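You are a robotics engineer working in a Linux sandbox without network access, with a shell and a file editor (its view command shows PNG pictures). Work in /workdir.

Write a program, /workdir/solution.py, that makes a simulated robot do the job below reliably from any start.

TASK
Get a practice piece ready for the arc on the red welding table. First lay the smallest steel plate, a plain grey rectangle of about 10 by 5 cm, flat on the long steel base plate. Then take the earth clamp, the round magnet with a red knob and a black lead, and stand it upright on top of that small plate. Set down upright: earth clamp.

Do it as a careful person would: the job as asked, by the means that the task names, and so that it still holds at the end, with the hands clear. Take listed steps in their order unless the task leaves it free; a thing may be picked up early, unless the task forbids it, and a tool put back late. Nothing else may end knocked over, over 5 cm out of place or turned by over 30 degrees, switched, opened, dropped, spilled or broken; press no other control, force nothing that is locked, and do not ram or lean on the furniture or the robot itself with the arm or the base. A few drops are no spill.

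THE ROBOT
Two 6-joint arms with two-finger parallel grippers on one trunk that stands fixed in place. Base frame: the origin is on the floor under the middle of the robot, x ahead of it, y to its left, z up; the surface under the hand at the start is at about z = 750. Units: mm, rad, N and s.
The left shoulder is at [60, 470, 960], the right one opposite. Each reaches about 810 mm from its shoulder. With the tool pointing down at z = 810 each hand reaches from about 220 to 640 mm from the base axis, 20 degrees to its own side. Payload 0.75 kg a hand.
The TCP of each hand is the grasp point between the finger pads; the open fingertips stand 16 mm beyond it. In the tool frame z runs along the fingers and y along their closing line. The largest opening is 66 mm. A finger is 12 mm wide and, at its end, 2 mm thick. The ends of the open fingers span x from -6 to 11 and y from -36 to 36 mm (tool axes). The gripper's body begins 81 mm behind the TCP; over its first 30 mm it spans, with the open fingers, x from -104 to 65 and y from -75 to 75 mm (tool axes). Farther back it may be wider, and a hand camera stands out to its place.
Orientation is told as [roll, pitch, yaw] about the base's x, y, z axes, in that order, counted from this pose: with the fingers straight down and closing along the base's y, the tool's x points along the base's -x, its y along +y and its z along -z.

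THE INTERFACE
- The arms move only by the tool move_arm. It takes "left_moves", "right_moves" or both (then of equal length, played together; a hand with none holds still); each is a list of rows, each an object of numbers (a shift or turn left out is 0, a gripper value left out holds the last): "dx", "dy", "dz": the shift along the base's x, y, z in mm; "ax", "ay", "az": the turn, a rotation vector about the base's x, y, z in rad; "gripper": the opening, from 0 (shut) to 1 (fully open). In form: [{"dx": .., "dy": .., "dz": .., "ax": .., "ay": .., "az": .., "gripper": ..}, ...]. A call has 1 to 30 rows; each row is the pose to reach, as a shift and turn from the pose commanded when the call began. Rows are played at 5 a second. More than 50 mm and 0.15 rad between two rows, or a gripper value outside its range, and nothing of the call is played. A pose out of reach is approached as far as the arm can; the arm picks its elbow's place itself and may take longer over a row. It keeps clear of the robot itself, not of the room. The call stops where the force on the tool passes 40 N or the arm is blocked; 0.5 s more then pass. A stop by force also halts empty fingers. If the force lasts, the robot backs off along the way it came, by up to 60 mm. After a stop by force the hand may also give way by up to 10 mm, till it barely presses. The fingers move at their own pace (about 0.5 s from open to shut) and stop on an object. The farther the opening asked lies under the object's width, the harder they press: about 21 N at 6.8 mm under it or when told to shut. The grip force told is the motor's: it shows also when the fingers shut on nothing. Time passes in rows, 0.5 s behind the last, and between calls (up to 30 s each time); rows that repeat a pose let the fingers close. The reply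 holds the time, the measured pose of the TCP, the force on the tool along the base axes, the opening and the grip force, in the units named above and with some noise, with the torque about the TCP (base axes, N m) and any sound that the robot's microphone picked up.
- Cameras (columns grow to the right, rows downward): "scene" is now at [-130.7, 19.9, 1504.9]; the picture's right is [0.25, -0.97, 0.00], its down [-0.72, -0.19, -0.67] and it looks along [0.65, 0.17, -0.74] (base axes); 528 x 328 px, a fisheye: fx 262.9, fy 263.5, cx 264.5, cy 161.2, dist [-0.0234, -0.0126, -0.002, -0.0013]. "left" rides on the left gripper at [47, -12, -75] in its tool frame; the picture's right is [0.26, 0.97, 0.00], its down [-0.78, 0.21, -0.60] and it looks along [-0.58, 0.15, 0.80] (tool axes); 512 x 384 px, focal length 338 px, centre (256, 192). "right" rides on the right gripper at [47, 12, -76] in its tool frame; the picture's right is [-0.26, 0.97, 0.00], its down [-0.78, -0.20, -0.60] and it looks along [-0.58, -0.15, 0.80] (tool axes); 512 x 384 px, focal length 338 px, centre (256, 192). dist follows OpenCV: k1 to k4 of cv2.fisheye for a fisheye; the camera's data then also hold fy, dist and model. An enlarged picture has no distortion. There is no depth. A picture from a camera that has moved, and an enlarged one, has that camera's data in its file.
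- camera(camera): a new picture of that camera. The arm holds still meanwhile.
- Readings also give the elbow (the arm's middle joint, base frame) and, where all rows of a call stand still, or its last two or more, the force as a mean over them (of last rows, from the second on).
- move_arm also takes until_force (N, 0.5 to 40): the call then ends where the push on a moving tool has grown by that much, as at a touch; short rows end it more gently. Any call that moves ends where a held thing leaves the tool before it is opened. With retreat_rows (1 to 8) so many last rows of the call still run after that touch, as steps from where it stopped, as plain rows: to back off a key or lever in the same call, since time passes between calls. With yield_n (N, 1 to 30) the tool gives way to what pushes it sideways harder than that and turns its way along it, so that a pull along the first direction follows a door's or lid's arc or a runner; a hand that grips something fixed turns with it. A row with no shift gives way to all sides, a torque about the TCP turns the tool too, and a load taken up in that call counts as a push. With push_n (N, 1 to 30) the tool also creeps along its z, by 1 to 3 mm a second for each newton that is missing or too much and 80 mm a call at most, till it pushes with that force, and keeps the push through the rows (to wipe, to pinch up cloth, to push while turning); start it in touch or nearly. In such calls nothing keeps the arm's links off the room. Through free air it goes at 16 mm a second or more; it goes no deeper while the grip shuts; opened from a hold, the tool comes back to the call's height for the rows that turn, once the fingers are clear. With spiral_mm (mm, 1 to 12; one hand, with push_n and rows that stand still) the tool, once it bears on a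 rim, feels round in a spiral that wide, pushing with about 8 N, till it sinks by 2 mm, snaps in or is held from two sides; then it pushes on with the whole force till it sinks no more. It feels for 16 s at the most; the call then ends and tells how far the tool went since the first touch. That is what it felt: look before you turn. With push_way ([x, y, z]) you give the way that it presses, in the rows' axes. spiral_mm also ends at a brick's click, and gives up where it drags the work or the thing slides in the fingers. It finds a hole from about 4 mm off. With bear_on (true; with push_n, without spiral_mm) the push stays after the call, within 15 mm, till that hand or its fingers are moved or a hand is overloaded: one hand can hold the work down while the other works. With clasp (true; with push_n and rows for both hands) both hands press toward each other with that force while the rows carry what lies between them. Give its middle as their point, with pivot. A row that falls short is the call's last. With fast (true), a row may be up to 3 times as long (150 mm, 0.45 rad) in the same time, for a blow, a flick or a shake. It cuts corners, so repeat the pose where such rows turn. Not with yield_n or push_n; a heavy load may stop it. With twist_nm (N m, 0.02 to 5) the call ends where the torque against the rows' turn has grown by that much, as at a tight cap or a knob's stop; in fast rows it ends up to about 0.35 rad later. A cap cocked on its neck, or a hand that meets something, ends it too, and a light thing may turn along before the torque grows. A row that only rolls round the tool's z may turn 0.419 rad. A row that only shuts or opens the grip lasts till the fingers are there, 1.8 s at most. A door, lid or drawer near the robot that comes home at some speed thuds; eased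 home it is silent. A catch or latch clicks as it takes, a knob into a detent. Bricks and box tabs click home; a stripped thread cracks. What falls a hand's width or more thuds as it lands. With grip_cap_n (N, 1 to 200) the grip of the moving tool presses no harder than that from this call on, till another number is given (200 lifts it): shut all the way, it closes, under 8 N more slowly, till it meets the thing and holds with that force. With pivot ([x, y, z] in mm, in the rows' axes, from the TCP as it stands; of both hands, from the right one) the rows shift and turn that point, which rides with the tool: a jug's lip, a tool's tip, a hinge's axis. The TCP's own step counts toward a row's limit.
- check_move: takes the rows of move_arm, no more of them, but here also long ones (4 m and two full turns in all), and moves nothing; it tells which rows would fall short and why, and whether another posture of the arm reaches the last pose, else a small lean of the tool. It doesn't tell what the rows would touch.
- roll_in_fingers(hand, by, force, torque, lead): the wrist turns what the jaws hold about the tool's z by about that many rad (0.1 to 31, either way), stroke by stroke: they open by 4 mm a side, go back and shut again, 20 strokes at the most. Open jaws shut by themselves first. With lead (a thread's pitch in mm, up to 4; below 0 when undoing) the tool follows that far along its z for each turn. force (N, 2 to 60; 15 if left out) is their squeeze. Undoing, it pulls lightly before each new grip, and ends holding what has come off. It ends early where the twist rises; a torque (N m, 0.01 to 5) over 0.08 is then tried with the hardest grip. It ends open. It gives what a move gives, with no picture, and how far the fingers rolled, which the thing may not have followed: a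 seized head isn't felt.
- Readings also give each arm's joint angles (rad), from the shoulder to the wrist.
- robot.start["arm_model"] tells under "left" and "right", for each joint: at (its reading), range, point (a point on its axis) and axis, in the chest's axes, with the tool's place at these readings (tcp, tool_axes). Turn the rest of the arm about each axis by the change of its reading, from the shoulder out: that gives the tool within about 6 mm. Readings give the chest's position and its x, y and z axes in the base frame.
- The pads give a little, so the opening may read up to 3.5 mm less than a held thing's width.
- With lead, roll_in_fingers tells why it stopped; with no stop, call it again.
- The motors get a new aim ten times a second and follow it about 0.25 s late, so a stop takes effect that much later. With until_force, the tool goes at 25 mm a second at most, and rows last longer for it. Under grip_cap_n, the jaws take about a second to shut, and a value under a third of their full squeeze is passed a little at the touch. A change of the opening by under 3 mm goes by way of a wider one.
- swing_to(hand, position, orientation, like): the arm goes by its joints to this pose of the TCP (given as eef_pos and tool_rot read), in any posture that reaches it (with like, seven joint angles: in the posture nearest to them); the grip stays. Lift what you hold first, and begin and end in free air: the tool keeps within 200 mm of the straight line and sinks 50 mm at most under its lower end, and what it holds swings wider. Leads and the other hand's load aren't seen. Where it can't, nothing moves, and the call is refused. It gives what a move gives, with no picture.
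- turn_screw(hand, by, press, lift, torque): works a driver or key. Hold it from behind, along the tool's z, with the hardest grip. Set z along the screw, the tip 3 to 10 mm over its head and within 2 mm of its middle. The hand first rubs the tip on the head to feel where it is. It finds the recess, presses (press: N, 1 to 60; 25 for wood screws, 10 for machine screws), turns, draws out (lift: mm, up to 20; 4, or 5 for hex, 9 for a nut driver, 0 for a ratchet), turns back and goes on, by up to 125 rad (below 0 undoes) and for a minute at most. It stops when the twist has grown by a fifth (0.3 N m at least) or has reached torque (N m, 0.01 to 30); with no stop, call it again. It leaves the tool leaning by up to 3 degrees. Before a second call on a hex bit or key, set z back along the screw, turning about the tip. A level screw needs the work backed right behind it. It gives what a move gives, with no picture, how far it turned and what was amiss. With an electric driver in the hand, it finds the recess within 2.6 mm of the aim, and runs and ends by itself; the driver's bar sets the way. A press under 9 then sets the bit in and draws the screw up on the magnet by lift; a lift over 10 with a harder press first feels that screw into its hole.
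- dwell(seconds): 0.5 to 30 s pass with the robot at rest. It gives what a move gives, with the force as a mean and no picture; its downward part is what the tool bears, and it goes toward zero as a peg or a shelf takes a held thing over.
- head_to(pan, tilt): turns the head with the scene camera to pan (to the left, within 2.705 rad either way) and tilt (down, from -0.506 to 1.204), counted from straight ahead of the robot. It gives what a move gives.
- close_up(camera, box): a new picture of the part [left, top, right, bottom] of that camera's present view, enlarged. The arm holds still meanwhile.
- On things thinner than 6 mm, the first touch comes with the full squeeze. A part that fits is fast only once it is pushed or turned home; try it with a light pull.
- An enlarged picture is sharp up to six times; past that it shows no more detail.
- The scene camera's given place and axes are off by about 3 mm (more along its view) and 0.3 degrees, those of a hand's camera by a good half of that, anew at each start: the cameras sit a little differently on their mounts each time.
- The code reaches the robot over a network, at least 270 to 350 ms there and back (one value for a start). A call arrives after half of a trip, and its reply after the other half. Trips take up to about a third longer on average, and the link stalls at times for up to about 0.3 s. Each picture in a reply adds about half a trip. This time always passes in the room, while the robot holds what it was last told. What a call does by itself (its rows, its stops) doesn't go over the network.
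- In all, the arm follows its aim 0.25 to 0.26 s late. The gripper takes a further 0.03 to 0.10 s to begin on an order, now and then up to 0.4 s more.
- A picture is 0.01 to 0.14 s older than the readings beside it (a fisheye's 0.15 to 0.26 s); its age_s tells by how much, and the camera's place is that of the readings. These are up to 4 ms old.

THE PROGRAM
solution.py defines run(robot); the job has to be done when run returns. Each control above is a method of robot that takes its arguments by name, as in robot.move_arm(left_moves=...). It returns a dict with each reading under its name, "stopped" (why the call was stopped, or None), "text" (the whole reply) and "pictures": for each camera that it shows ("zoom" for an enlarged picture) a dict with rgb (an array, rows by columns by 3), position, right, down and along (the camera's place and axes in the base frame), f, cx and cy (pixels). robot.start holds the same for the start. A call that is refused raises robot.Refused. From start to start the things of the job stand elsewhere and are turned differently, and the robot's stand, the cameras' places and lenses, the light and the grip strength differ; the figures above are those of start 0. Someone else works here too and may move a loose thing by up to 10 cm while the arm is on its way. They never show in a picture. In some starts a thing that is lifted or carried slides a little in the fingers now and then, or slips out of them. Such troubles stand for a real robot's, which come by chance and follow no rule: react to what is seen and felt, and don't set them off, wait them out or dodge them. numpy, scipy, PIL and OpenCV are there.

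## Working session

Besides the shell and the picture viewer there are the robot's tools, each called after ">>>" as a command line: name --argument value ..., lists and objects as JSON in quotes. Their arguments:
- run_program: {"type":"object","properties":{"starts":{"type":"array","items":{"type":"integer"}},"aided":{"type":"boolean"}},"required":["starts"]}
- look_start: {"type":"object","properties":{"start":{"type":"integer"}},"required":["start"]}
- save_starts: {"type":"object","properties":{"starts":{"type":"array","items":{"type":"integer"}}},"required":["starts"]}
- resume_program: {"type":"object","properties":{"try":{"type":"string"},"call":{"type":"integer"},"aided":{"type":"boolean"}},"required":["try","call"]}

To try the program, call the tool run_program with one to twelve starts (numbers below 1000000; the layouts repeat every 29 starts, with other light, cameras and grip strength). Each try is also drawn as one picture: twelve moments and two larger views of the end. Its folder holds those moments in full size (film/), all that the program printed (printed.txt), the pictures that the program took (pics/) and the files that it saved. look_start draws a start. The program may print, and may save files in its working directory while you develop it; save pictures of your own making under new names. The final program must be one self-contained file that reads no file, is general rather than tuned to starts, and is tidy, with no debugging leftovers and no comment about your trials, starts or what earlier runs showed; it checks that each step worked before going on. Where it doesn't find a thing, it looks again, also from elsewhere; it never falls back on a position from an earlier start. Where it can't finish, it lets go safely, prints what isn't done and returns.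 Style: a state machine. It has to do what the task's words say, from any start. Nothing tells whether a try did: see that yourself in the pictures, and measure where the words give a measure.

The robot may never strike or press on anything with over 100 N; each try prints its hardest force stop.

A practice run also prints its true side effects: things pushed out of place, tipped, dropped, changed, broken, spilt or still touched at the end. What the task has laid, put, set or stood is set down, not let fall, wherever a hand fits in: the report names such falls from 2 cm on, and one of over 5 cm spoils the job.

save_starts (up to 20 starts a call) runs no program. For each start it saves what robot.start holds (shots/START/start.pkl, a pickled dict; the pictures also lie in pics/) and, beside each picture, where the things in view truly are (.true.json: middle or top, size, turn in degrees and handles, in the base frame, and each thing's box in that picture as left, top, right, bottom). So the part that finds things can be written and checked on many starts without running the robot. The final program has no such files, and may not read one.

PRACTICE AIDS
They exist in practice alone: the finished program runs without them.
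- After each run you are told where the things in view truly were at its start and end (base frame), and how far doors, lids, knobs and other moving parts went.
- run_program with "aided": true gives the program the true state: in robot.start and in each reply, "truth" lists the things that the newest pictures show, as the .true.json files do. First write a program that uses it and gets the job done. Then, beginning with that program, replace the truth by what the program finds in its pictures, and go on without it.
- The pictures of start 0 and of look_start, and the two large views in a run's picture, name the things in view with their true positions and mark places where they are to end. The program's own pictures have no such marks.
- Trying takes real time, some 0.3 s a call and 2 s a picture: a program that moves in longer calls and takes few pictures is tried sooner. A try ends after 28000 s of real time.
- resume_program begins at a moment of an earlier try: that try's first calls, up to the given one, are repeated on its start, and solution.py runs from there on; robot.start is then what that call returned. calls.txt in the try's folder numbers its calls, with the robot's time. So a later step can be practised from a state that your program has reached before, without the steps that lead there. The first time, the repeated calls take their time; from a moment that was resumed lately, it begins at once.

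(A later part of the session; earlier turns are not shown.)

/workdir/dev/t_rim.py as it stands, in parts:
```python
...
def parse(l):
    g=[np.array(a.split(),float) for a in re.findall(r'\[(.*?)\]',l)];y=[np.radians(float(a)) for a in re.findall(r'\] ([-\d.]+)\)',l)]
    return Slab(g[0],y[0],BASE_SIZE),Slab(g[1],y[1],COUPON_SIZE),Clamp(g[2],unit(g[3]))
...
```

```bash
cd /workdir && sed -n 850,1283p solution.py
```

```text
        angle = angle * np.polyval(np.r_[head["dist"][::-1], 1], angle ** 2)
        pixels = unit(local[:, :2]) * angle[:, None] * [head["f"], head["fy"]] + [head["cx"], head["cy"]]
        box = np.clip([pixels.min(0), pixels.max(0) + 1], 0, head["rgb"].shape[1::-1])
        view = View(self.call("close_up", camera="scene", box=box.astype(int).ravel().tolist())["pictures"]["zoom"])
        ahead, skew = self.head_error
        edge, spin = np.array([STAND_FRONT, 0, 0]), turn(-skew * UP)
        return view.placed(edge + spin @ (view.pos - edge - [ahead, 0, 0]), spin @ view.axes)


# ---------------------------------------------------------------- planning

PITCHES = np.array([0.0, -0.1, -0.2, -0.3, -0.4, -0.5, -0.6, 0.15, 0.3])
LEAD_TURN = 0.38     # the clamp is turned this much toward its lead's slack
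GRIP_DEPTH = 3.0     # the knob's middle lies this far behind the TCP, well in from the fingertips


@dataclass
class Plan:
    """Which arm grips a thing in which pose, and in which pose it sets it down on which spot."""
    arm: Arm
    pick: np.ndarray
    place: np.ndarray
    spot: np.ndarray


def crowding(gap):
    return (np.maximum(10 - gap, 0) / 3) ** 2


def tips_on(point, yaw, pitch):
    """The pose whose fingertips stand on the level of the point, to both sides of it."""
    lift = 7.5 * abs(np.sin(pitch))[..., None] * UP
    return pack(point - FINGER_TIP * tool_axes(yaw, pitch)[..., 2] + lift, yaw, pitch)


def knob_over(point):
    return point + KNOB_HEIGHT * UP


def clamp_options(arm, table, targets):
    """Ways to take the clamp to each of the targets: their costs, picks and places."""
    clamp = table.clamp
    yaw, pitch = lattice(np.arange(-1.6, 1.61, 0.2), PITCHES).reshape(-1, 2).T
    picks = pack(clamp.knob, yaw, pitch)
    swing = LEAD_TURN * np.clip((targets[..., 1:2] - clamp.knob[1]) / 50, -1, 1)
    places = pack(knob_over(targets)[..., None, :], yaw + swing, pitch)
    costs = arm.strain(picks) + crowding(table.clearance(placed(OPEN_HAND, picks), ["stand"])) + yaw ** 2
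    return costs + arm.strain(places), picks, places


def plan_clamp(arms, table, coupon):
    options = []
    for arm in arms:
        costs, picks, places = clamp_options(arm, table, coupon.top)
        best = costs.argmin()
        options.append((costs[best], Plan(arm, picks[best], places[best], coupon.top)))
    return min(options, key=lambda option: option[0])


def free_spots(arms, table):
    """Places for the small plate on the base plate: their middles, ways and costs."""
    base = table.base
    spots = base.top + lattice(np.arange(-200, 201, 10), np.arange(-60, 61, 10), [0]).reshape(-1, 3) @ base.axes().T
    across = wrap(base.yaw + np.pi / 2, np.pi)
    yaws = np.repeat(across + np.array([0, np.pi / 2, -np.pi / 2]), len(spots))
    onward = np.min([clamp_options(arm, table, spots + COUPON_SIZE[2] * UP)[0].min(-1) for arm in arms], 0)
    onward += np.linalg.norm(spots - table.clamp.knob, axis=-1) / 60
    spots, costs = np.tile(spots, (3, 1)), np.tile(onward, 3) + 4 * abs(yaws - across)
    face = lattice(np.linspace(-50, 50, 11), np.linspace(-25, 25, 6), [0]).reshape(-1, 3)
    covered = placed(face, pack(spots, yaws))
    margin, far_margin = (-base.outside(covered + [ahead, 0, 0]).max(-1) for ahead in (0, 18))
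    room = table.at(table.to_marks, covered).min(-1)
    costs += crowding(far_margin - 20) + crowding(room - 4) + 200 * ((margin < 8) | (room < 5))
    costs += (covered[..., 0].min(-1) - base.corners()[:, 0].min()) / 12
    order = np.argsort(costs)[:250]
    return spots[order], yaws[order], costs[order]


def bite(coupon, poses):
    """How far down both of the small plate's sides the fingertips reach in each pose."""
    tips = placed(lattice([-7.5, 7.5], [-25, 25], [FINGER_TIP]).reshape(-1, 3), poses)
    heights = coupon.local(tips)[..., 2]
    return -np.minimum(heights[..., :2], heights[..., 2:]).max(-1)


def plan_coupon(arms, table, coupon):
    spots, spot_yaws, spot_costs = free_spots(arms, table)
    half_turns, along, aside = lattice([-1, 0, 1], np.arange(-24, 25, 6), [-4, 0, 4]).reshape(-1, 3).T
    options = []
    for arm in arms:
        bearing = arm.bearing(coupon.top)
        yaws = bearing + wrap(coupon.yaw - bearing, np.pi) + np.pi * half_turns
        grips = (np.r_[coupon.top[:2], TABLE]
                 + along[:, None] * heading(yaws) + aside[:, None] * heading(yaws + np.pi / 2))
        swept = placed(lattice([-8, 8], [-36, -25, 25, 36], [0]).reshape(-1, 3), pack(grips, yaws))
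        rim = table.base.outside(swept).min(-1)
        grips[:, 2] += BASE_SIZE[2] * (rim < 0)
        for pitch in PITCHES[PITCHES > -0.45]:
            picks = tips_on(grips, yaws, pitch)
            gap = table.clearance(placed(OPEN_HAND, picks), ["clutter", "stand", "clamp"])
            pick_costs = (arm.strain(picks) + crowding(np.minimum(gap, abs(rim)))
                          + 4 * np.maximum(6 - bite(coupon, picks), 0) ** 2
                          - 12 * min(pitch, 0) + 0.5 * (yaws - bearing / 3) ** 2 + (along / 9) ** 2 + abs(aside) / 4)
            pick = pick_costs.argmin()
            places = tips_on(spots + along[pick] * heading(spot_yaws), spot_yaws, pitch)
            place_costs = (spot_costs + arm.strain(places)
                           + crowding(table.clearance(placed(OPEN_HAND, places), ["clutter", "clamp"]) - 10))
            place = place_costs.argmin()
            plan = Plan(arm, picks[pick], places[place], spots[place])
            options.append((pick_costs[pick] + place_costs[place], plan))
    return min(options, key=lambda option: option[0])


@dataclass
class Hold:
    """What is in the hand: its width, its outline in the tool frame, and how it must be carried."""
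    width: float
    load: np.ndarray
    obstacles: list
    lifts: tuple     # the least height over its place: near the base plate, and away from it


def carrying_path(table, start, goal, hold):
    """Poses from over start to over goal, low yet clear; sideways early, to keep the magnet off bare steel."""
    stretch = max(np.linalg.norm((goal - start)[:2]) / 13, abs(goal[3] - start[3]) / 0.12)
    path = start + np.minimum(np.linspace(0, [1, 1.4, 1, 1, 1, 1], int(stretch) + 2), 1) * (goal - start)
    path[:, 2] = goal[2] + np.interp(table.base.outside(path[:, :3]), [30, 80], hold.lifts)
    extras = np.arange(0, 100, 3.0)
    clear = table.clearance(placed(hold.load, raised(path[:, None], extras[:, None])), hold.obstacles) > 8
    path[:, 2] += ndimage.maximum_filter1d(extras[clear.argmax(-1)], 3)
    path[:2, 2] = np.maximum(path[:2, 2], start[2] + 12)
    return path


# ---------------------------------------------------------------- the job

class Job:
    """A state machine: each state is a method that does its step and returns the next."""
    STEPS = ("lay the small plate on the base plate", "stand the earth clamp on the small plate")
    HEAD_POSES = ((0.05, 0.9), (0.25, 0.8), (-0.15, 1.0))
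    LOOKOUTS = ((300, 300), (300, 100), (300, -100), (300, -300), (470, 250), (470, 0), (470, -250))
    PATIENCE = 14     # how many setbacks the job may take

    def __init__(self, robot):
        self.rig = Rig(robot)
        self.table = self.coupon = self.clamp = self.plan = self.hold = None
        self.held_clamp = None     # the clamp in the tool frame
        self.laid = None           # the small plate as it was laid on the base plate
        self.missed_at = None      # where a hand's camera last missed a thing
        self.fallbacks = []        # the states to try, in turn, after a setback with a thing in the hand
        self.pulls = 0             # how often the clamp was found on steel that its magnet may cling to
        self.steps_done = self.setbacks = self.attempts = 0

    def run(self):
        state = self.survey
        while state and self.setbacks < self.PATIENCE + 6:
            try:
                state = state()
            except (Setback, ValueError, cv2.error) as setback:
                print(f"{state.__name__}: {setback}")
                self.setbacks += 1
                state = self.recover
        left = self.STEPS[self.steps_done:]
        print("Not done, or not seen to be done: " + "; ".join(left) if left else "Done.")

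    # Looking

    def survey(self):
        """With the arms out of the way, find everything with the head camera."""
        for arm in self.rig.arms:
            arm.park()
        if self.rig.head is None:
            self.rig.aim_head(*self.HEAD_POSES[self.setbacks % len(self.HEAD_POSES)])
        view = self.rig.overview()
        base = find_base(view, self.table and self.table.base)
        if base is None:
            self.rig.head = None
            raise Setback("the base plate is not seen")
        self.clamp = self.locate_clamp(view)
        self.coupon = self.locate_coupon(view, base)
        self.table = Table(view, base, self.coupon, self.clamp)
        return self.choose if self.coupon and self.clamp else self.search

    def locate_clamp(self, overview):
        for spot in red_spots(overview, np.r_[AREA.mean(0), TABLE + 62], 520, 4):
            clamp = find_clamp(self.rig.zoom(square(spot - 15 * UP, 70)), spot, 25, depth=25)
            if clamp:
                return clamp
        return None

    def locate_coupon(self, overview, base):
        def uncovered(view):
            return view.without(self.clamp.hull()) if self.clamp else view

        if self.laid:
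            view = uncovered(self.rig.zoom(square(self.laid.top, 90)))
            coupon = confirm_coupon(off_rim(view, base), self.laid) or find_coupon(view, base, self.laid.top, 30)
            if coupon:
                return coupon
        centre = np.r_[AREA.mean(0), TABLE + 10]
        for guess in search_slab(uncovered(overview), COUPON_SIZE, centre, 520, 2.0, plain=True):
            coupon = find_coupon(uncovered(self.rig.zoom(square(guess.top, 90))), base, guess.top, 30)
            if coupon:
                return coupon
        return None

    def search(self):
        """Look over the table with the hands' cameras for what the head camera missed."""
        base = self.table.base
        for x, y in self.LOOKOUTS:
            arm, idle = sorted(self.rig.arms, key=lambda arm: abs(arm.shoulder[1] - y))
            idle.park()
            place = np.array([x, y, TABLE])
            arm.hover(self.table, pack(place))
            view = arm.look(self.table)
            spot, = red_spots(view, place + 62 * UP, 130, 1)
            self.clamp = self.clamp or find_clamp(view, spot, 25, depth=25)
            self.coupon = self.coupon or find_coupon(view, base, place, 140)
            if self.coupon and self.clamp:
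                self.table = Table(self.table.view, base, self.coupon, self.clamp)
                return self.choose
        self.rig.head = None
        self.setbacks += 3
        raise Setback("the small plate is not seen" if self.clamp else "no standing clamp is seen")

    def doubt(self, name, place):
        """Start over for a thing that the hand's camera misses, unless the head has since found it there again."""
        if self.missed_at is None or np.linalg.norm(place - self.missed_at) > 8:
            self.missed_at = place
            raise Setback(f"the {name} is not seen where it was")

    def choose(self):
        """Judge how far the job has come, and choose the next step."""
        coupon, clamp = self.coupon, self.clamp
        foot = slid(self.table.view, clamp.foot(), coupon.top[2])
        stood = coupon.outside(foot) < -4 and abs(clamp.foot()[2] - coupon.top[2]) < 16 and clamp.tilt() < 0.2
        in_place = self.laid is not None and np.linalg.norm(coupon.top - self.laid.top) < 35
        overhang = self.table.base.outside(coupon.corners()).max()
        laid = overhang < 10 if stood else overhang < 0 and in_place
        self.steps_done = int(laid) + int(laid and stood)
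        self.laid = coupon if laid else None
        self.attempts += 1
        self.pulls += self.table.base.outside(foot) < 0
        if stood or self.attempts > self.PATIENCE or self.pulls > 2:
            return None
        return self.reach_clamp if laid else self.reach_coupon

    # The small plate

    def reach_coupon(self):
        """Come down over the small plate, measuring it again on the way."""
        arm = self.adopt(*plan_coupon(self.rig.arms, self.table, self.coupon))
        for back, height, tolerance in ((42, 105, 6.0), (0, 30, 2.5)):
            arm.settle(self.plan.pick + pack(height * UP - back * heading(self.plan.pick[3])), 16, tolerance)
            seen = confirm_coupon(arm.look(self.table), self.coupon)
            turned = wrap(seen.yaw - self.coupon.yaw, np.pi) if seen else np.inf
            if abs(turned) > 0.2:
                self.doubt("small plate", self.coupon.top)
            else:
                self.plan.pick += pack(seen.top - self.coupon.top, turned)
                self.coupon = seen
        return self.grip_coupon

    def grip_coupon(self):
        above = self.plan.arm.touch_down(self.plan.pick)
        if above > max(bite(self.coupon, self.plan.pick) - 1, 5):
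            raise Setback("a finger came down on something")
        self.plan.place[2] += above
        face = lattice(np.linspace(-50, 50, 6), np.linspace(-30, 30, 4), [-COUPON_SIZE[2]]).reshape(-1, 3)
        pos, tool = self.plan.arm.frame()
        load = (self.coupon.top + face @ self.coupon.axes().T - pos) @ tool
        self.close_on(Hold(COUPON_SIZE[1], np.r_[load, OPEN_HAND], ["clutter", "base", "clamp"], (16, 16)))
        self.fallbacks = [self.carry_coupon, self.put_back, self.lower]
        return self.carry_coupon

    def carry_coupon(self):
        self.carry(self.plan.arm.short_of(self.plan.place, 14, self.plan.place[3]))
        self.plan.arm.look(self.table, lattice([-65, 65], [-27, 27], [-10, 35]).reshape(-1, 3))
        return self.lay_coupon

    def lay_coupon(self):
        self.fallbacks = [self.lay_coupon, self.put_back, self.lower]
        if self.plan.arm.touch_down(self.plan.place) > 11:
            raise Setback("the small plate came down on something")
        self.laid = Slab(self.plan.spot + COUPON_SIZE[2] * UP, self.plan.place[3], COUPON_SIZE)
        return self.let_go

    # The clamp

    def reach_clamp(self):
        """Bring the open fingers to the knob, measuring it again on the way."""
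        arm = self.adopt(*plan_clamp(self.rig.arms, self.table, self.coupon))
        for stand_off, tolerance, depth in (((25, 0, -60), 6.0, 8), ((0, 0, -4), 2.5, 3)):
            arm.settle(self.plan.pick + pack(axes_of(self.plan.pick) @ stand_off), 14, tolerance)
            seen = find_clamp(arm.look(self.table), self.clamp.knob, 22, depth)
            if seen is None:
                self.doubt("clamp", self.clamp.knob)
            else:
                self.clamp, self.plan.pick[:3] = seen, seen.knob
        return self.grip_clamp

    def grip_clamp(self):
        arm = self.plan.arm
        self.plan.pick[:3] += GRIP_DEPTH * axes_of(self.plan.pick)[:, 2]
        arm.settle(self.plan.pick, 4)
        pos, tool = arm.frame()
        self.held_clamp = Clamp((self.clamp.knob - pos) @ tool * [1, 0, 1], self.clamp.axis @ tool)
        self.close_on(Hold(KNOB_WIDTH - 3, self.held_clamp.hull(), ["clutter", "base"], (38, 26)))
        return self.lift_clamp

    def lift_clamp(self):
        """Lift the clamp, but don't drag the plate that its magnet may cling to."""
        arm = self.plan.arm
        self.fallbacks = [self.lower]
        for _ in range(6):
            arm.move(raised(arm.pose(), 8), step=4)
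            if arm.reading("force")[2] < -24:
                raise Setback("the clamp clings to the steel under it")
            if arm.pose()[2] > self.plan.pick[2] + 4:
                break
        self.fallbacks = [self.carry_clamp, self.put_back, self.lower]
        return self.carry_clamp

    def carry_clamp(self):
        """Carry the clamp most of the way, and right it on the rest, as its lead tips it in the fingers."""
        arm = self.plan.arm
        self.carry(arm.short_of(self.plan.place, 32, self.coupon.yaw))
        self.measure_held_clamp()
        self.plan.place = self.standing_pose(0.4)
        arm.move(raised(arm.short_of(self.plan.place, 10, self.coupon.yaw), 20), step=8)
        return self.aim_clamp

    def aim_clamp(self):
        """Measure the clamp and the small plate once more, just before they meet."""
        arm = self.plan.arm
        self.measure_held_clamp()
        pos, tool = arm.frame()
        view = arm.cover(self.rig.zoom(square(self.coupon.top, 90))).without(pos + self.held_clamp.hull() @ tool.T)
        seen = confirm_coupon(off_rim(view, self.table.base), self.coupon)
        if seen is None or np.linalg.norm(seen.top - self.coupon.top) > 30:
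            print("aim_clamp: the small plate is no longer where it was")
            return self.put_back
        self.coupon = self.laid = seen
        self.plan.place = self.standing_pose(0.03)
        if (axes_of(self.plan.place) @ self.held_clamp.axis)[2] < np.cos(0.07):
            raise Setback("the clamp has tipped in the fingers")
        return self.stand_clamp

    def stand_clamp(self):
        self.fallbacks = [self.lower]
        self.plan.arm.touch_down(self.plan.place)
        return self.let_go

    def measure_held_clamp(self):
        arm, held = self.plan.arm, self.held_clamp
        view = arm.look(self.table, held.hull())
        self.check_hold()
        pos, tool = arm.frame()
        guess = Clamp(pos + tool @ held.knob, tool @ held.axis)
        fits = [fit_clamp(view, guess, shift, shift, shift / 25) for shift in (0.3, 0.6, 1.0, 2.0, 4.0)]
        score, clamp = max(fits, key=lambda fit: fit[0] - np.linalg.norm(fit[1].knob - guess.knob) / 150)
        if score < 0.35:
            raise Setback("the clamp is not seen in the hand")
        self.held_clamp = Clamp((clamp.knob - pos) @ tool, clamp.axis @ tool)

    def standing_pose(self, leeway):
        """The pose that has the held clamp on the small plate's middle, as upright as the leeway allows."""
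        held, planned = self.held_clamp, self.plan.place
        pitch, roll = (planned[4:] + lattice(*[np.linspace(-leeway, leeway, 61)] * 2)).reshape(-1, 2).T
        tools = tool_axes(planned[3], pitch, roll)
        poses = pack(self.coupon.top - tools @ held.foot(), planned[3], pitch, roll)
        tilt = np.arccos(np.clip((tools @ held.axis)[:, 2], -1, 1))
        return poses[(self.plan.arm.strain(poses) + (tilt / 0.02) ** 2).argmin()]

    # Steps that both things share

    def adopt(self, cost, plan):
        """Take up a plan, and bring its arm high over the pick."""
        if cost > 200:
            raise Setback("no way was found to take the thing to its place")
        self.plan = plan
        for arm in self.rig.arms:
            if arm is not plan.arm:
                arm.park()
        plan.arm.hover(self.table, plan.pick)
        return plan.arm

    def close_on(self, hold):
        self.plan.arm.grip(0.0)
        if not self.plan.arm.holds(hold.width):
            raise Setback("the fingers missed")
        self.hold = hold

    def check_hold(self):
        if not self.plan.arm.holds(self.hold.width):
            raise Setback("what was held has slipped")

    def carry(self, goal):
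        arm = self.plan.arm
        path = carrying_path(self.table, arm.pose(), goal, self.hold)
        arm.settle(path[0], 5, 5.0)
        for part in np.array_split(path[1:], max(len(path) // 5, 1)):
            self.check_hold()
            arm.move(*part, step=16)

    def let_go(self):
        if self.plan:
            self.plan.arm.grip(1.0)
            self.hold, self.fallbacks = None, []
            self.plan.arm.rise()
            self.plan = None
        return self.survey if self.setbacks < self.PATIENCE else None

    # Recovery

    def recover(self):
        if self.fallbacks and self.plan.arm.holds(self.hold.width):
            return self.fallbacks.pop(0)
        return self.let_go

    def put_back(self):
        self.fallbacks = [self.lower]
        self.carry(self.plan.pick)
        self.plan.arm.touch_down(self.plan.pick)
        return self.let_go

    def lower(self):
        """Set what is held down where it is."""
        self.plan.arm.feel_down(min(self.plan.pick[2], self.plan.place[2]))
        return self.let_go


def run(robot):
    Job(robot).run()
```

```bash
cd /workdir && awk 'length>120{print FILENAME": "FNR": "length}' solution.py; python3 -m py_compile solution.py && echo compiled; python3 -m pyflakes solution.py 2>&1 | head; grep -n -i -E "note\(|open\(|truth|trace|debug|trial|start [0-9]" solution.py; python3 - <<'E'
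import ast,re,collections
s=open('/workdir/solution.py').read()
t=ast.parse(s)
names=set()
for n in ast.walk(t):
    if isinstance(n,(ast.FunctionDef,ast.ClassDef)): names.add(n.name)
    if isinstance(n,ast.Name) and isinstance(n.ctx,ast.Store): names.add(n.id)
    if isinstance(n,ast.Attribute) and isinstance(n.ctx,ast.Store): names.add(n.attr)
    if isinstance(n,ast.arg): names.add(n.arg)
for n in sorted(names):
    if len(re.findall(r'\b'+re.escape(n)+r'\b',s))<2: print('once:',n)
for f in ast.walk(t):
    if isinstance(f,ast.FunctionDef):
        st={n.id for n in ast.walk(f) if isinstance(n,ast.Name) and isinstance(n.ctx,ast.Store)}|{a.arg for a in f.args.args}
        ld={n.id for n in ast.walk(f) if isinstance(n,ast.Name) and isinstance(n.ctx,ast.Load)}
        u=st-ld-{'_','self'}
        if u: print(f.name,u)
E
md5sum solution.py
```

```text
compiled
python3.13: No module named pyflakes
ba915508c9d46e643495ac09d874dffd  solution.py
```

>>> run_program --starts '[1071,1072,1073,1074,1075,1076,1077,1078,1079,1080,1081,1082]' --aided false

```text
start 1071: the program ran to its end; ended at 153 s after 92 calls; force stops 0; side effects: none; picture: runs/024_start1071/film.png
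truly, at the start (base frame, mm): steel coupon middle [327.0, 194.0, 753.0], turned 165.0 degrees; steel base plate middle [567.0, -41.0, 754.0], turned -90.0 degrees; magnetic earth clamp middle [359.0, -41.0, 808.0], turned -90.0 degrees; sanding block middle [351.0, -50.0, 765.0], turned -90.0 degrees; gas nozzle middle [523.0, 271.0, 762.0], turned -40.0 degrees; thin test plate middle [602.0, -148.0, 769.0], turned -95.0 degrees; thick test plate middle [598.0, -153.0, 762.0], turned -87.0 degrees; welded test plate middle [618.0, -155.0, 774.0], turned -52.0 degrees
truly, at the end (base frame, mm): steel coupon middle [539.0, 137.0, 761.0], turned 180.0 degrees; steel base plate middle [567.0, -41.0, 754.0], turned -90.0 degrees; magnetic earth clamp middle [554.0, 141.0, 792.0], turned -69.0 degrees; gas nozzle middle [523.0, 271.0, 762.0], turned -40.0 degrees
truly, parts that move: torch trigger slides from 0 (shut) to 5 (open) mm: -0 at the start, -0 to -0 on the way, -0 at the end
Done.

start 1072: the program ran to its end; ended at 211 s after 127 calls; force stops 0; side effects: none; picture: runs/024_start1072/film.png
truly, at the start (base frame, mm): steel coupon middle [337.0, 157.0, 753.0], turned 68.0 degrees; steel base plate middle [567.0, -41.0, 754.0], turned -90.0 degrees; magnetic earth clamp middle [359.0, -41.0, 808.0], turned -90.0 degrees; sanding block middle [351.0, -50.0, 765.0], turned -90.0 degrees; gas nozzle middle [523.0, 271.0, 762.0], turned -40.0 degrees; thin test plate middle [602.0, -148.0, 769.0], turned -95.0 degrees; thick test plate middle [598.0, -153.0, 762.0], turned -87.0 degrees; welded test plate middle [618.0, -155.0, 774.0], turned -52.0 degrees; torch trigger middle [696.0, 301.0, 766.0], slid to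 -0.0 (shut 0.0, open 5.0); welding torch middle [676.0, 290.0, 765.0], turned -40.0 degrees
truly, at the end (base frame, mm): steel coupon middle [541.0, 135.0, 761.0], turned -1.0 degrees; steel base plate middle [567.0, -41.0, 754.0], turned -90.0 degrees; magnetic earth clamp middle [553.0, 139.0, 792.0], turned -70.0 degrees; gas nozzle middle [523.0, 271.0, 762.0], turned -40.0 degrees
truly, parts that move: torch trigger slides from 0 (shut) to 5 (open) mm: -0 at the start, -0 to -0 on the way, -0 at the end
lay_coupon: the left arm stopped in row 2 (left hand): the held thing left the tool; the commanded pose is now the measured one
Done.

start 1073: the program ran to its end; ended at 139 s after 89 calls; force stops 0; side effects: none; picture: runs/024_start1073/film.png
truly, at the start (base frame, mm): steel coupon middle [347.0, 149.0, 753.0], turned -21.0 degrees; steel base plate middle [517.0, 9.0, 754.0], turned -90.0 degrees; magnetic earth clamp middle [309.0, 9.0, 808.0], turned -90.0 degrees; gas nozzle middle [473.0, 321.0, 762.0], turned -40.0 degrees; sanding block middle [301.0, 0.0, 765.0], turned -90.0 degrees; thin test plate middle [552.0, -98.0, 769.0], turned -95.0 degrees; thick test plate middle [548.0, -103.0, 762.0], turned -87.0 degrees; welded test plate middle [568.0, -105.0, 774.0], turned -52.0 degrees; torch trigger middle [646.0, 351.0, 766.0], slid to -0.0 (shut 0.0, open 5.0); welding torch middle [626.0, 340.0, 765.0], turned -40.0 degrees
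truly, at the end (base frame, mm): steel coupon middle [491.0, 186.0, 761.0], turned -1.0 degrees; steel base plate middle [517.0, 9.0, 754.0], turned -90.0 degrees; magnetic earth clamp middle [504.0, 190.0, 792.0], turned -68.0 degrees; gas nozzle middle [473.0, 321.0, 762.0], turned -40.0 degrees; torch trigger middle [646.0, 351.0, 766.0], slid to -0.0 (shut 0.0, open 5.0); welding torch middle [626.0, 340.0, 765.0], turned -40.0 degrees; tacked steel tee middle [700.0, -450.0, 778.0], turned -90.0 degrees
truly, parts that move: torch trigger slides from 0 (shut) to 5 (open) mm: -0 at the start, -0 to -0 on the way, -0 at the end
Done.

start 1074: the program ran to its end; ended at 222 s after 134 calls; force stops 0; side effects: none; picture: runs/024_start1074/film.png
truly, at the start (base frame, mm): steel coupon middle [341.0, 145.0, 753.0], turned 88.0 degrees; steel base plate middle [567.0, 9.0, 754.0], turned -90.0 degrees; magnetic earth clamp middle [359.0, 9.0, 808.0], turned -90.0 degrees; sanding block middle [351.0, 0.0, 765.0], turned -90.0 degrees; gas nozzle middle [523.0, 321.0, 762.0], turned -40.0 degrees; thin test plate middle [602.0, -98.0, 769.0], turned -95.0 degrees; thick test plate middle [598.0, -103.0, 762.0], turned -87.0 degrees; welded test plate middle [618.0, -105.0, 774.0], turned -52.0 degrees
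truly, at the end (base frame, mm): steel coupon middle [541.0, 184.0, 761.0], turned -180.0 degrees; steel base plate middle [567.0, 9.0, 754.0], turned -90.0 degrees; magnetic earth clamp middle [554.0, 189.0, 792.0], turned -71.0 degrees; gas nozzle middle [523.0, 321.0, 762.0], turned -40.0 degrees
truly, parts that move: torch trigger slides from 0 (shut) to 5 (open) mm: -0 at the start, -0 to -0 on the way, -0 at the end
carry_coupon: the left arm stopped in row 6 (left hand): the held thing left the tool; the commanded pose is now the measured one
carry_clamp: the left arm stopped in row 5 (left hand): the held thing left the tool; the commanded pose is now the measured one
Done.

start 1075: the program ran to its end; ended at 140 s after 89 calls; force stops 0; side effects: none; picture: runs/024_start1075/film.png
truly, at the start (base frame, mm): steel coupon middle [257.0, 139.0, 753.0], turned 96.0 degrees; steel base plate middle [517.0, 9.0, 754.0], turned -90.0 degrees; magnetic earth clamp middle [309.0, 9.0, 808.0], turned -90.0 degrees; sanding block middle [301.0, 0.0, 765.0], turned -90.0 degrees; gas nozzle middle [473.0, 321.0, 762.0], turned -40.0 degrees; thin test plate middle [552.0, -98.0, 769.0], turned -95.0 degrees; thick test plate middle [548.0, -103.0, 762.0], turned -87.0 degrees; welded test plate middle [568.0, -105.0, 774.0], turned -52.0 degrees; torch trigger middle [646.0, 351.0, 766.0], slid to -0.0 (shut 0.0, open 5.0); welding torch middle [626.0, 340.0, 765.0], turned -40.0 degrees
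truly, at the end (base frame, mm): steel coupon middle [492.0, 187.0, 761.0], turned -180.0 degrees; steel base plate middle [517.0, 9.0, 754.0], turned -90.0 degrees; magnetic earth clamp middle [507.0, 192.0, 792.0], turned -69.0 degrees; gas nozzle middle [473.0, 321.0, 762.0], turned -40.0 degrees; torch trigger middle [646.0, 351.0, 766.0], slid to -0.0 (shut 0.0, open 5.0); welding torch middle [626.0, 340.0, 765.0], turned -40.0 degrees; tacked steel tee middle [700.0, -450.0, 778.0], turned -90.0 degrees
truly, parts that move: torch trigger slides from 0 (shut) to 5 (open) mm: -0 at the start, -0 to -0 on the way, -0 at the end
Done.

start 1076: the program ran to its end; ended at 150 s after 93 calls; force stops 0; side effects: none; picture: runs/024_start1076/film.png
truly, at the start (base frame, mm): steel coupon middle [276.0, 158.0, 753.0], turned 112.0 degrees; steel base plate middle [567.0, -41.0, 754.0], turned -90.0 degrees; magnetic earth clamp middle [359.0, -41.0, 808.0], turned -90.0 degrees; sanding block middle [351.0, -50.0, 765.0], turned -90.0 degrees; thin test plate middle [602.0, -148.0, 769.0], turned -95.0 degrees; thick test plate middle [598.0, -153.0, 762.0], turned -87.0 degrees; welded test plate middle [618.0, -155.0, 774.0], turned -52.0 degrees; gas nozzle middle [523.0, 271.0, 762.0], turned -40.0 degrees; torch trigger middle [696.0, 301.0, 766.0], slid to -0.0 (shut 0.0, open 5.0); welding torch middle [676.0, 290.0, 765.0], turned -40.0 degrees
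truly, at the end (base frame, mm): steel coupon middle [543.0, 138.0, 761.0], turned 180.0 degrees; steel base plate middle [567.0, -41.0, 754.0], turned -90.0 degrees; magnetic earth clamp middle [553.0, 143.0, 793.0], turned -69.0 degrees; gas nozzle middle [523.0, 271.0, 762.0], turned -40.0 degrees
truly, parts that move: torch trigger slides from 0 (shut) to 5 (open) mm: -0 at the start, -0 to -0 on the way, -0 at the end
Done.

start 1077: the program ran to its end; ended at 152 s after 94 calls; force stops 0; side effects: none; picture: runs/024_start1077/film.png
truly, at the start (base frame, mm): steel coupon middle [399.0, 148.0, 753.0], turned 178.0 degrees; steel base plate middle [567.0, -41.0, 754.0], turned -90.0 degrees; magnetic earth clamp middle [359.0, -41.0, 808.0], turned -90.0 degrees; sanding block middle [351.0, -50.0, 765.0], turned -90.0 degrees; gas nozzle middle [523.0, 271.0, 762.0], turned -40.0 degrees; thin test plate middle [602.0, -148.0, 769.0], turned -95.0 degrees; thick test plate middle [598.0, -153.0, 762.0], turned -87.0 degrees; welded test plate middle [618.0, -155.0, 774.0], turned -52.0 degrees; torch trigger middle [696.0, 301.0, 766.0], slid to -0.0 (shut 0.0, open 5.0); welding torch middle [676.0, 290.0, 765.0], turned -40.0 degrees
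truly, at the end (base frame, mm): steel coupon middle [541.0, 135.0, 761.0], turned -180.0 degrees; steel base plate middle [567.0, -41.0, 754.0], turned -90.0 degrees; magnetic earth clamp middle [556.0, 139.0, 793.0], turned -68.0 degrees; gas nozzle middle [523.0, 271.0, 762.0], turned -40.0 degrees
truly, parts that move: torch trigger slides from 0 (shut) to 5 (open) mm: -0 at the start, -0 to -0 on the way, -0 at the end
Done.

start 1078: the program ran to its end; ended at 137 s after 85 calls; force stops 0; side effects: none; picture: runs/024_start1078/film.png
truly, at the start (base frame, mm): steel coupon middle [292.0, 289.0, 753.0], turned -68.0 degrees; steel base plate middle [467.0, 59.0, 754.0], turned -90.0 degrees; magnetic earth clamp middle [259.0, 59.0, 808.0], turned -90.0 degrees; gas nozzle middle [423.0, 371.0, 762.0], turned -40.0 degrees; sanding block middle [251.0, 50.0, 765.0], turned -90.0 degrees; thin test plate middle [502.0, -48.0, 769.0], turned -95.0 degrees; torch trigger middle [596.0, 401.0, 766.0], slid to -0.0 (shut 0.0, open 5.0); thick test plate middle [498.0, -53.0, 762.0], turned -87.0 degrees; welded test plate middle [518.0, -55.0, 774.0], turned -52.0 degrees; welding torch middle [576.0, 390.0, 765.0], turned -40.0 degrees
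truly, at the end (base frame, mm): steel coupon middle [434.0, 135.0, 761.0], turned 0.0 degrees; steel base plate middle [467.0, 59.0, 754.0], turned -90.0 degrees; magnetic earth clamp middle [448.0, 137.0, 793.0], turned -67.0 degrees; gas nozzle middle [423.0, 371.0, 762.0], turned -40.0 degrees; welding torch middle [576.0, 390.0, 765.0], turned -40.0 degrees; tacked steel tee middle [650.0, -400.0, 778.0], turned -90.0 degrees
truly, parts that move: torch trigger slides from 0 (shut) to 5 (open) mm: -0 at the start, -0 to -0 on the way, -0 at the end
Done.

start 1079: the program ran to its end; ended at 141 s after 91 calls; force stops 0; side effects: none; picture: runs/024_start1079/film.png
truly, at the start (base frame, mm): steel coupon middle [334.0, 241.0, 753.0], turned 58.0 degrees; steel base plate middle [517.0, 9.0, 754.0], turned -90.0 degrees; magnetic earth clamp middle [309.0, 9.0, 808.0], turned -90.0 degrees; sanding block middle [301.0, 0.0, 765.0], turned -90.0 degrees; gas nozzle middle [473.0, 321.0, 762.0], turned -40.0 degrees; thin test plate middle [552.0, -98.0, 769.0], turned -95.0 degrees; thick test plate middle [548.0, -103.0, 762.0], turned -87.0 degrees; welded test plate middle [568.0, -105.0, 774.0], turned -52.0 degrees; torch trigger middle [646.0, 351.0, 766.0], slid to -0.0 (shut 0.0, open 5.0); welding torch middle [626.0, 340.0, 765.0], turned -40.0 degrees
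truly, at the end (base frame, mm): steel coupon middle [486.0, 185.0, 761.0], turned 0.0 degrees; steel base plate middle [517.0, 9.0, 754.0], turned -90.0 degrees; magnetic earth clamp middle [499.0, 190.0, 792.0], turned -73.0 degrees; gas nozzle middle [473.0, 321.0, 762.0], turned -40.0 degrees; torch trigger middle [646.0, 351.0, 766.0], slid to -0.0 (shut 0.0, open 5.0); welding torch middle [626.0, 340.0, 765.0], turned -40.0 degrees
truly, parts that move: torch trigger slides from 0 (shut) to 5 (open) mm: -0 at the start, -0 to -0 on the way, -0 at the end
Done.

start 1080: the program ran to its end; ended at 146 s after 93 calls; force stops 0; side effects: none; picture: runs/024_start1080/film.png
truly, at the start (base frame, mm): steel coupon middle [293.0, 121.0, 753.0], turned -178.0 degrees; steel base plate middle [467.0, 9.0, 754.0], turned -90.0 degrees; magnetic earth clamp middle [259.0, 9.0, 808.0], turned -90.0 degrees; gas nozzle middle [423.0, 321.0, 762.0], turned -40.0 degrees; sanding block middle [251.0, 0.0, 765.0], turned -90.0 degrees; thin test plate middle [502.0, -98.0, 769.0], turned -95.0 degrees; thick test plate middle [498.0, -103.0, 762.0], turned -87.0 degrees; welded test plate middle [518.0, -105.0, 774.0], turned -52.0 degrees; torch trigger middle [596.0, 351.0, 766.0], slid to -0.0 (shut 0.0, open 5.0); welding torch middle [576.0, 340.0, 765.0], turned -40.0 degrees
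truly, at the end (base frame, mm): steel coupon middle [434.0, 89.0, 761.0], turned -180.0 degrees; steel base plate middle [467.0, 9.0, 754.0], turned -90.0 degrees; magnetic earth clamp middle [448.0, 93.0, 792.0], turned -69.0 degrees; gas nozzle middle [423.0, 321.0, 762.0], turned -40.0 degrees; welding torch middle [576.0, 340.0, 765.0], turned -40.0 degrees; tacked steel tee middle [650.0, -450.0, 778.0], turned -90.0 degrees
truly, parts that move: torch trigger slides from 0 (shut) to 5 (open) mm: -0 at the start, -0 to -0 on the way, -0 at the end
Done.

start 1081: the program ran to its end; ended at 138 s after 88 calls; force stops 0; side effects: none; picture: runs/024_start1081/film.png
truly, at the start (base frame, mm): steel coupon middle [297.0, 177.0, 753.0], turned 8.0 degrees; steel base plate middle [517.0, -41.0, 754.0], turned -90.0 degrees; magnetic earth clamp middle [309.0, -41.0, 808.0], turned -90.0 degrees; sanding block middle [301.0, -50.0, 765.0], turned -90.0 degrees; thin test plate middle [552.0, -148.0, 769.0], turned -95.0 degrees; thick test plate middle [548.0, -153.0, 762.0], turned -87.0 degrees; welded test plate middle [568.0, -155.0, 774.0], turned -52.0 degrees; gas nozzle middle [473.0, 271.0, 762.0], turned -40.0 degrees; torch trigger middle [646.0, 301.0, 766.0], slid to -0.0 (shut 0.0, open 5.0)
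truly, at the end (base frame, mm): steel coupon middle [487.0, 133.0, 761.0], turned 0.0 degrees; steel base plate middle [517.0, -41.0, 754.0], turned -90.0 degrees; magnetic earth clamp middle [500.0, 140.0, 792.0], turned -72.0 degrees; gas nozzle middle [473.0, 271.0, 762.0], turned -40.0 degrees; torch trigger middle [646.0, 301.0, 766.0], slid to -0.0 (shut 0.0, open 5.0); welding torch middle [626.0, 290.0, 765.0], turned -40.0 degrees; tacked steel tee middle [700.0, -500.0, 778.0], turned -90.0 degrees
truly, parts that move: torch trigger slides from 0 (shut) to 5 (open) mm: -0 at the start, -0 to -0 on the way, -0 at the end
Done.

start 1082: the program ran to its end; ended at 142 s after 86 calls; force stops 0; side effects: none; picture: runs/024_start1082/film.png
truly, at the start (base frame, mm): steel coupon middle [360.0, 94.0, 753.0], turned 58.0 degrees; steel base plate middle [517.0, -41.0, 754.0], turned -90.0 degrees; magnetic earth clamp middle [309.0, -41.0, 808.0], turned -90.0 degrees; sanding block middle [301.0, -50.0, 765.0], turned -90.0 degrees; thin test plate middle [552.0, -148.0, 769.0], turned -95.0 degrees; thick test plate middle [548.0, -153.0, 762.0], turned -87.0 degrees; welded test plate middle [568.0, -155.0, 774.0], turned -52.0 degrees; gas nozzle middle [473.0, 271.0, 762.0], turned -40.0 degrees; torch trigger middle [646.0, 301.0, 766.0], slid to -0.0 (shut 0.0, open 5.0); welding torch middle [626.0, 290.0, 765.0], turned -40.0 degrees
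truly, at the end (base frame, mm): steel coupon middle [485.0, 143.0, 761.0], turned 0.0 degrees; steel base plate middle [517.0, -41.0, 754.0], turned -90.0 degrees; magnetic earth clamp middle [497.0, 147.0, 792.0], turned -69.0 degrees; gas nozzle middle [473.0, 271.0, 762.0], turned -40.0 degrees; torch trigger middle [646.0, 301.0, 766.0], slid to -0.0 (shut 0.0, open 5.0); welding torch middle [626.0, 290.0, 765.0], turned -40.0 degrees
truly, parts that move: torch trigger slides from 0 (shut) to 5 (open) mm: -0 at the start, -0 to -0 on the way, -0 at the end
Done.
```

View /workdir/runs/024_start1074/film.png

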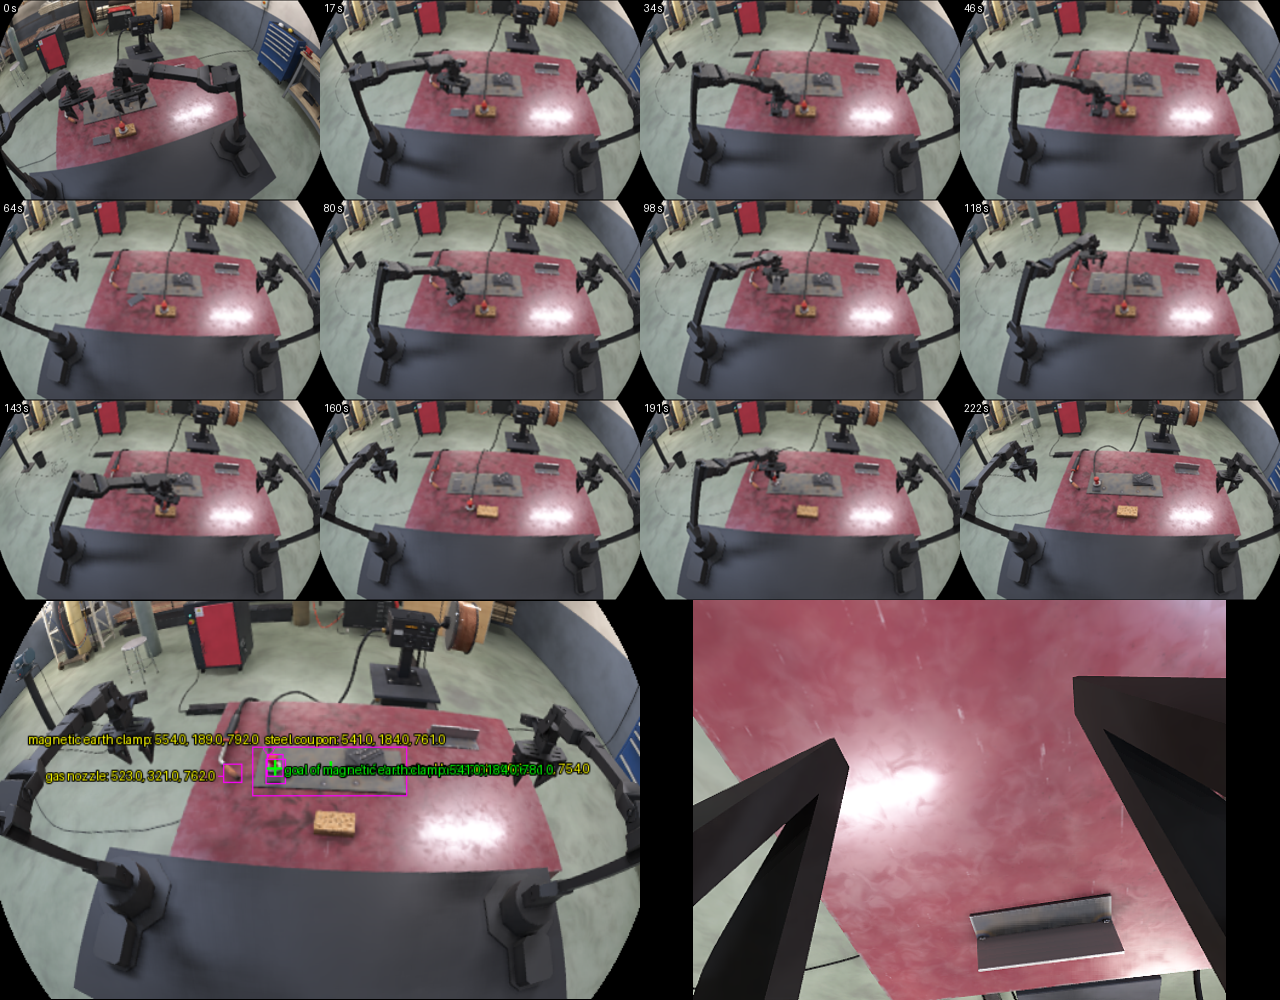

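View /workdir/runs/024_start1072/film.png

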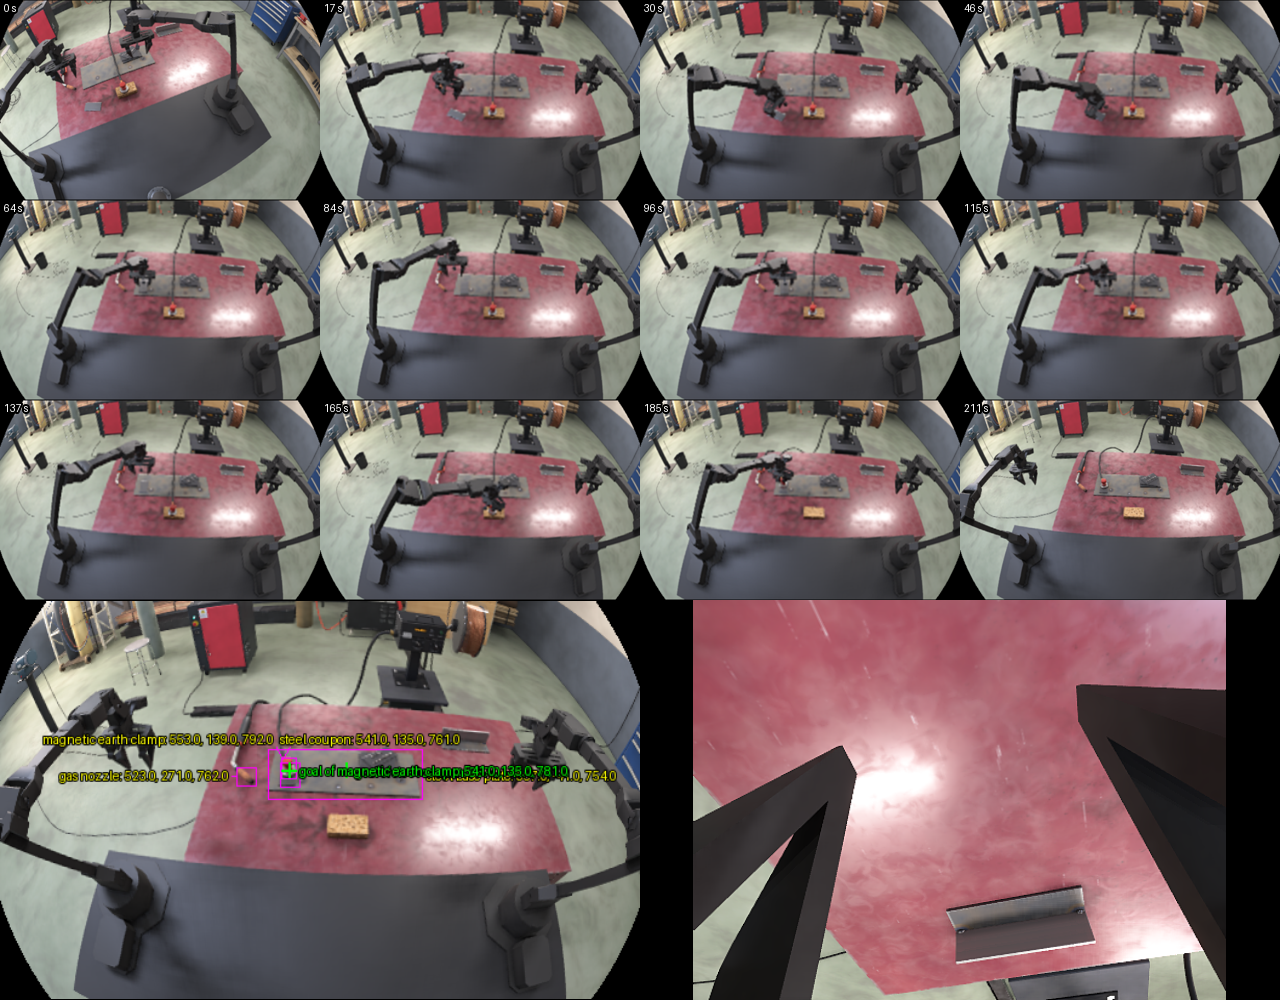

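```bash
cd /workdir && python3 - <<'E'
import glob,os
from PIL import Image, ImageDraw
tiles=[]
for s in range(1071,1083):
    f=sorted(glob.glob(f'runs/024_start{s}/pics/*zoom*.png'))[-1]
    im=Image.open(f).convert('RGB'); im.thumbnail((400,300))
    t=Image.new('RGB',(400,300)); t.paste(im,(0,0)); ImageDraw.Draw(t).text((4,4),f'{s} {os.path.basename(f)}',fill=(255,255,0))
    tiles.append(t)
m=Image.new('RGB',(1600,900))
for i,t in enumerate(tiles): m.paste(t,(400*(i%4),300*(i//4)))
m.save('/tmp/ends_024.png')
E
md5sum solution.py
```

```text
ba915508c9d46e643495ac09d874dffd  solution.py
```

View /tmp/ends_024.png

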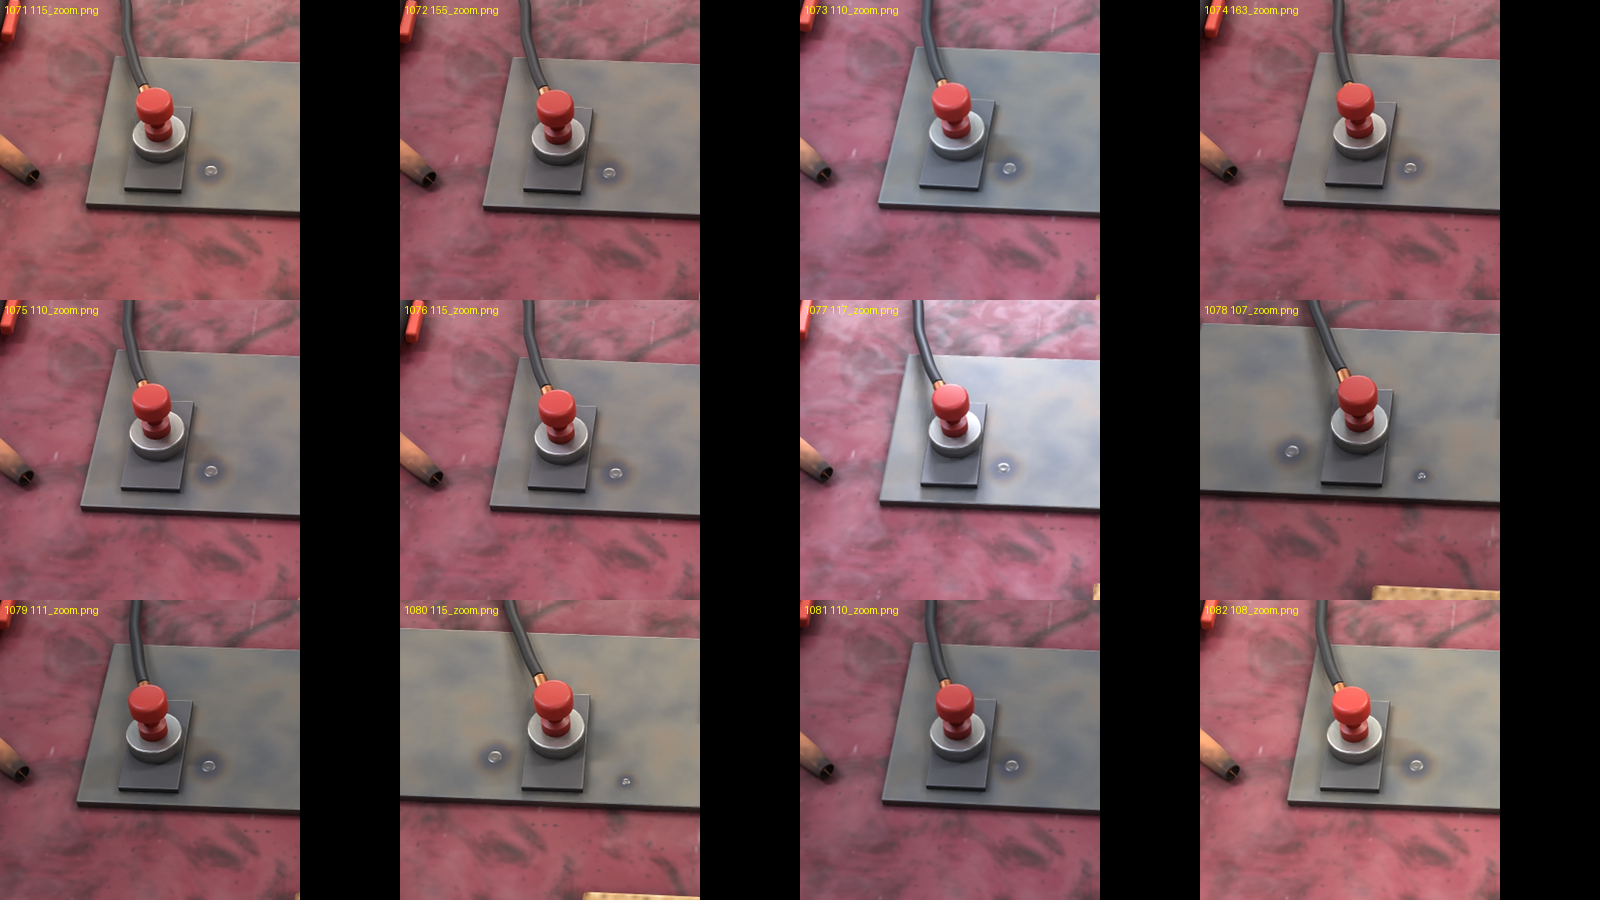

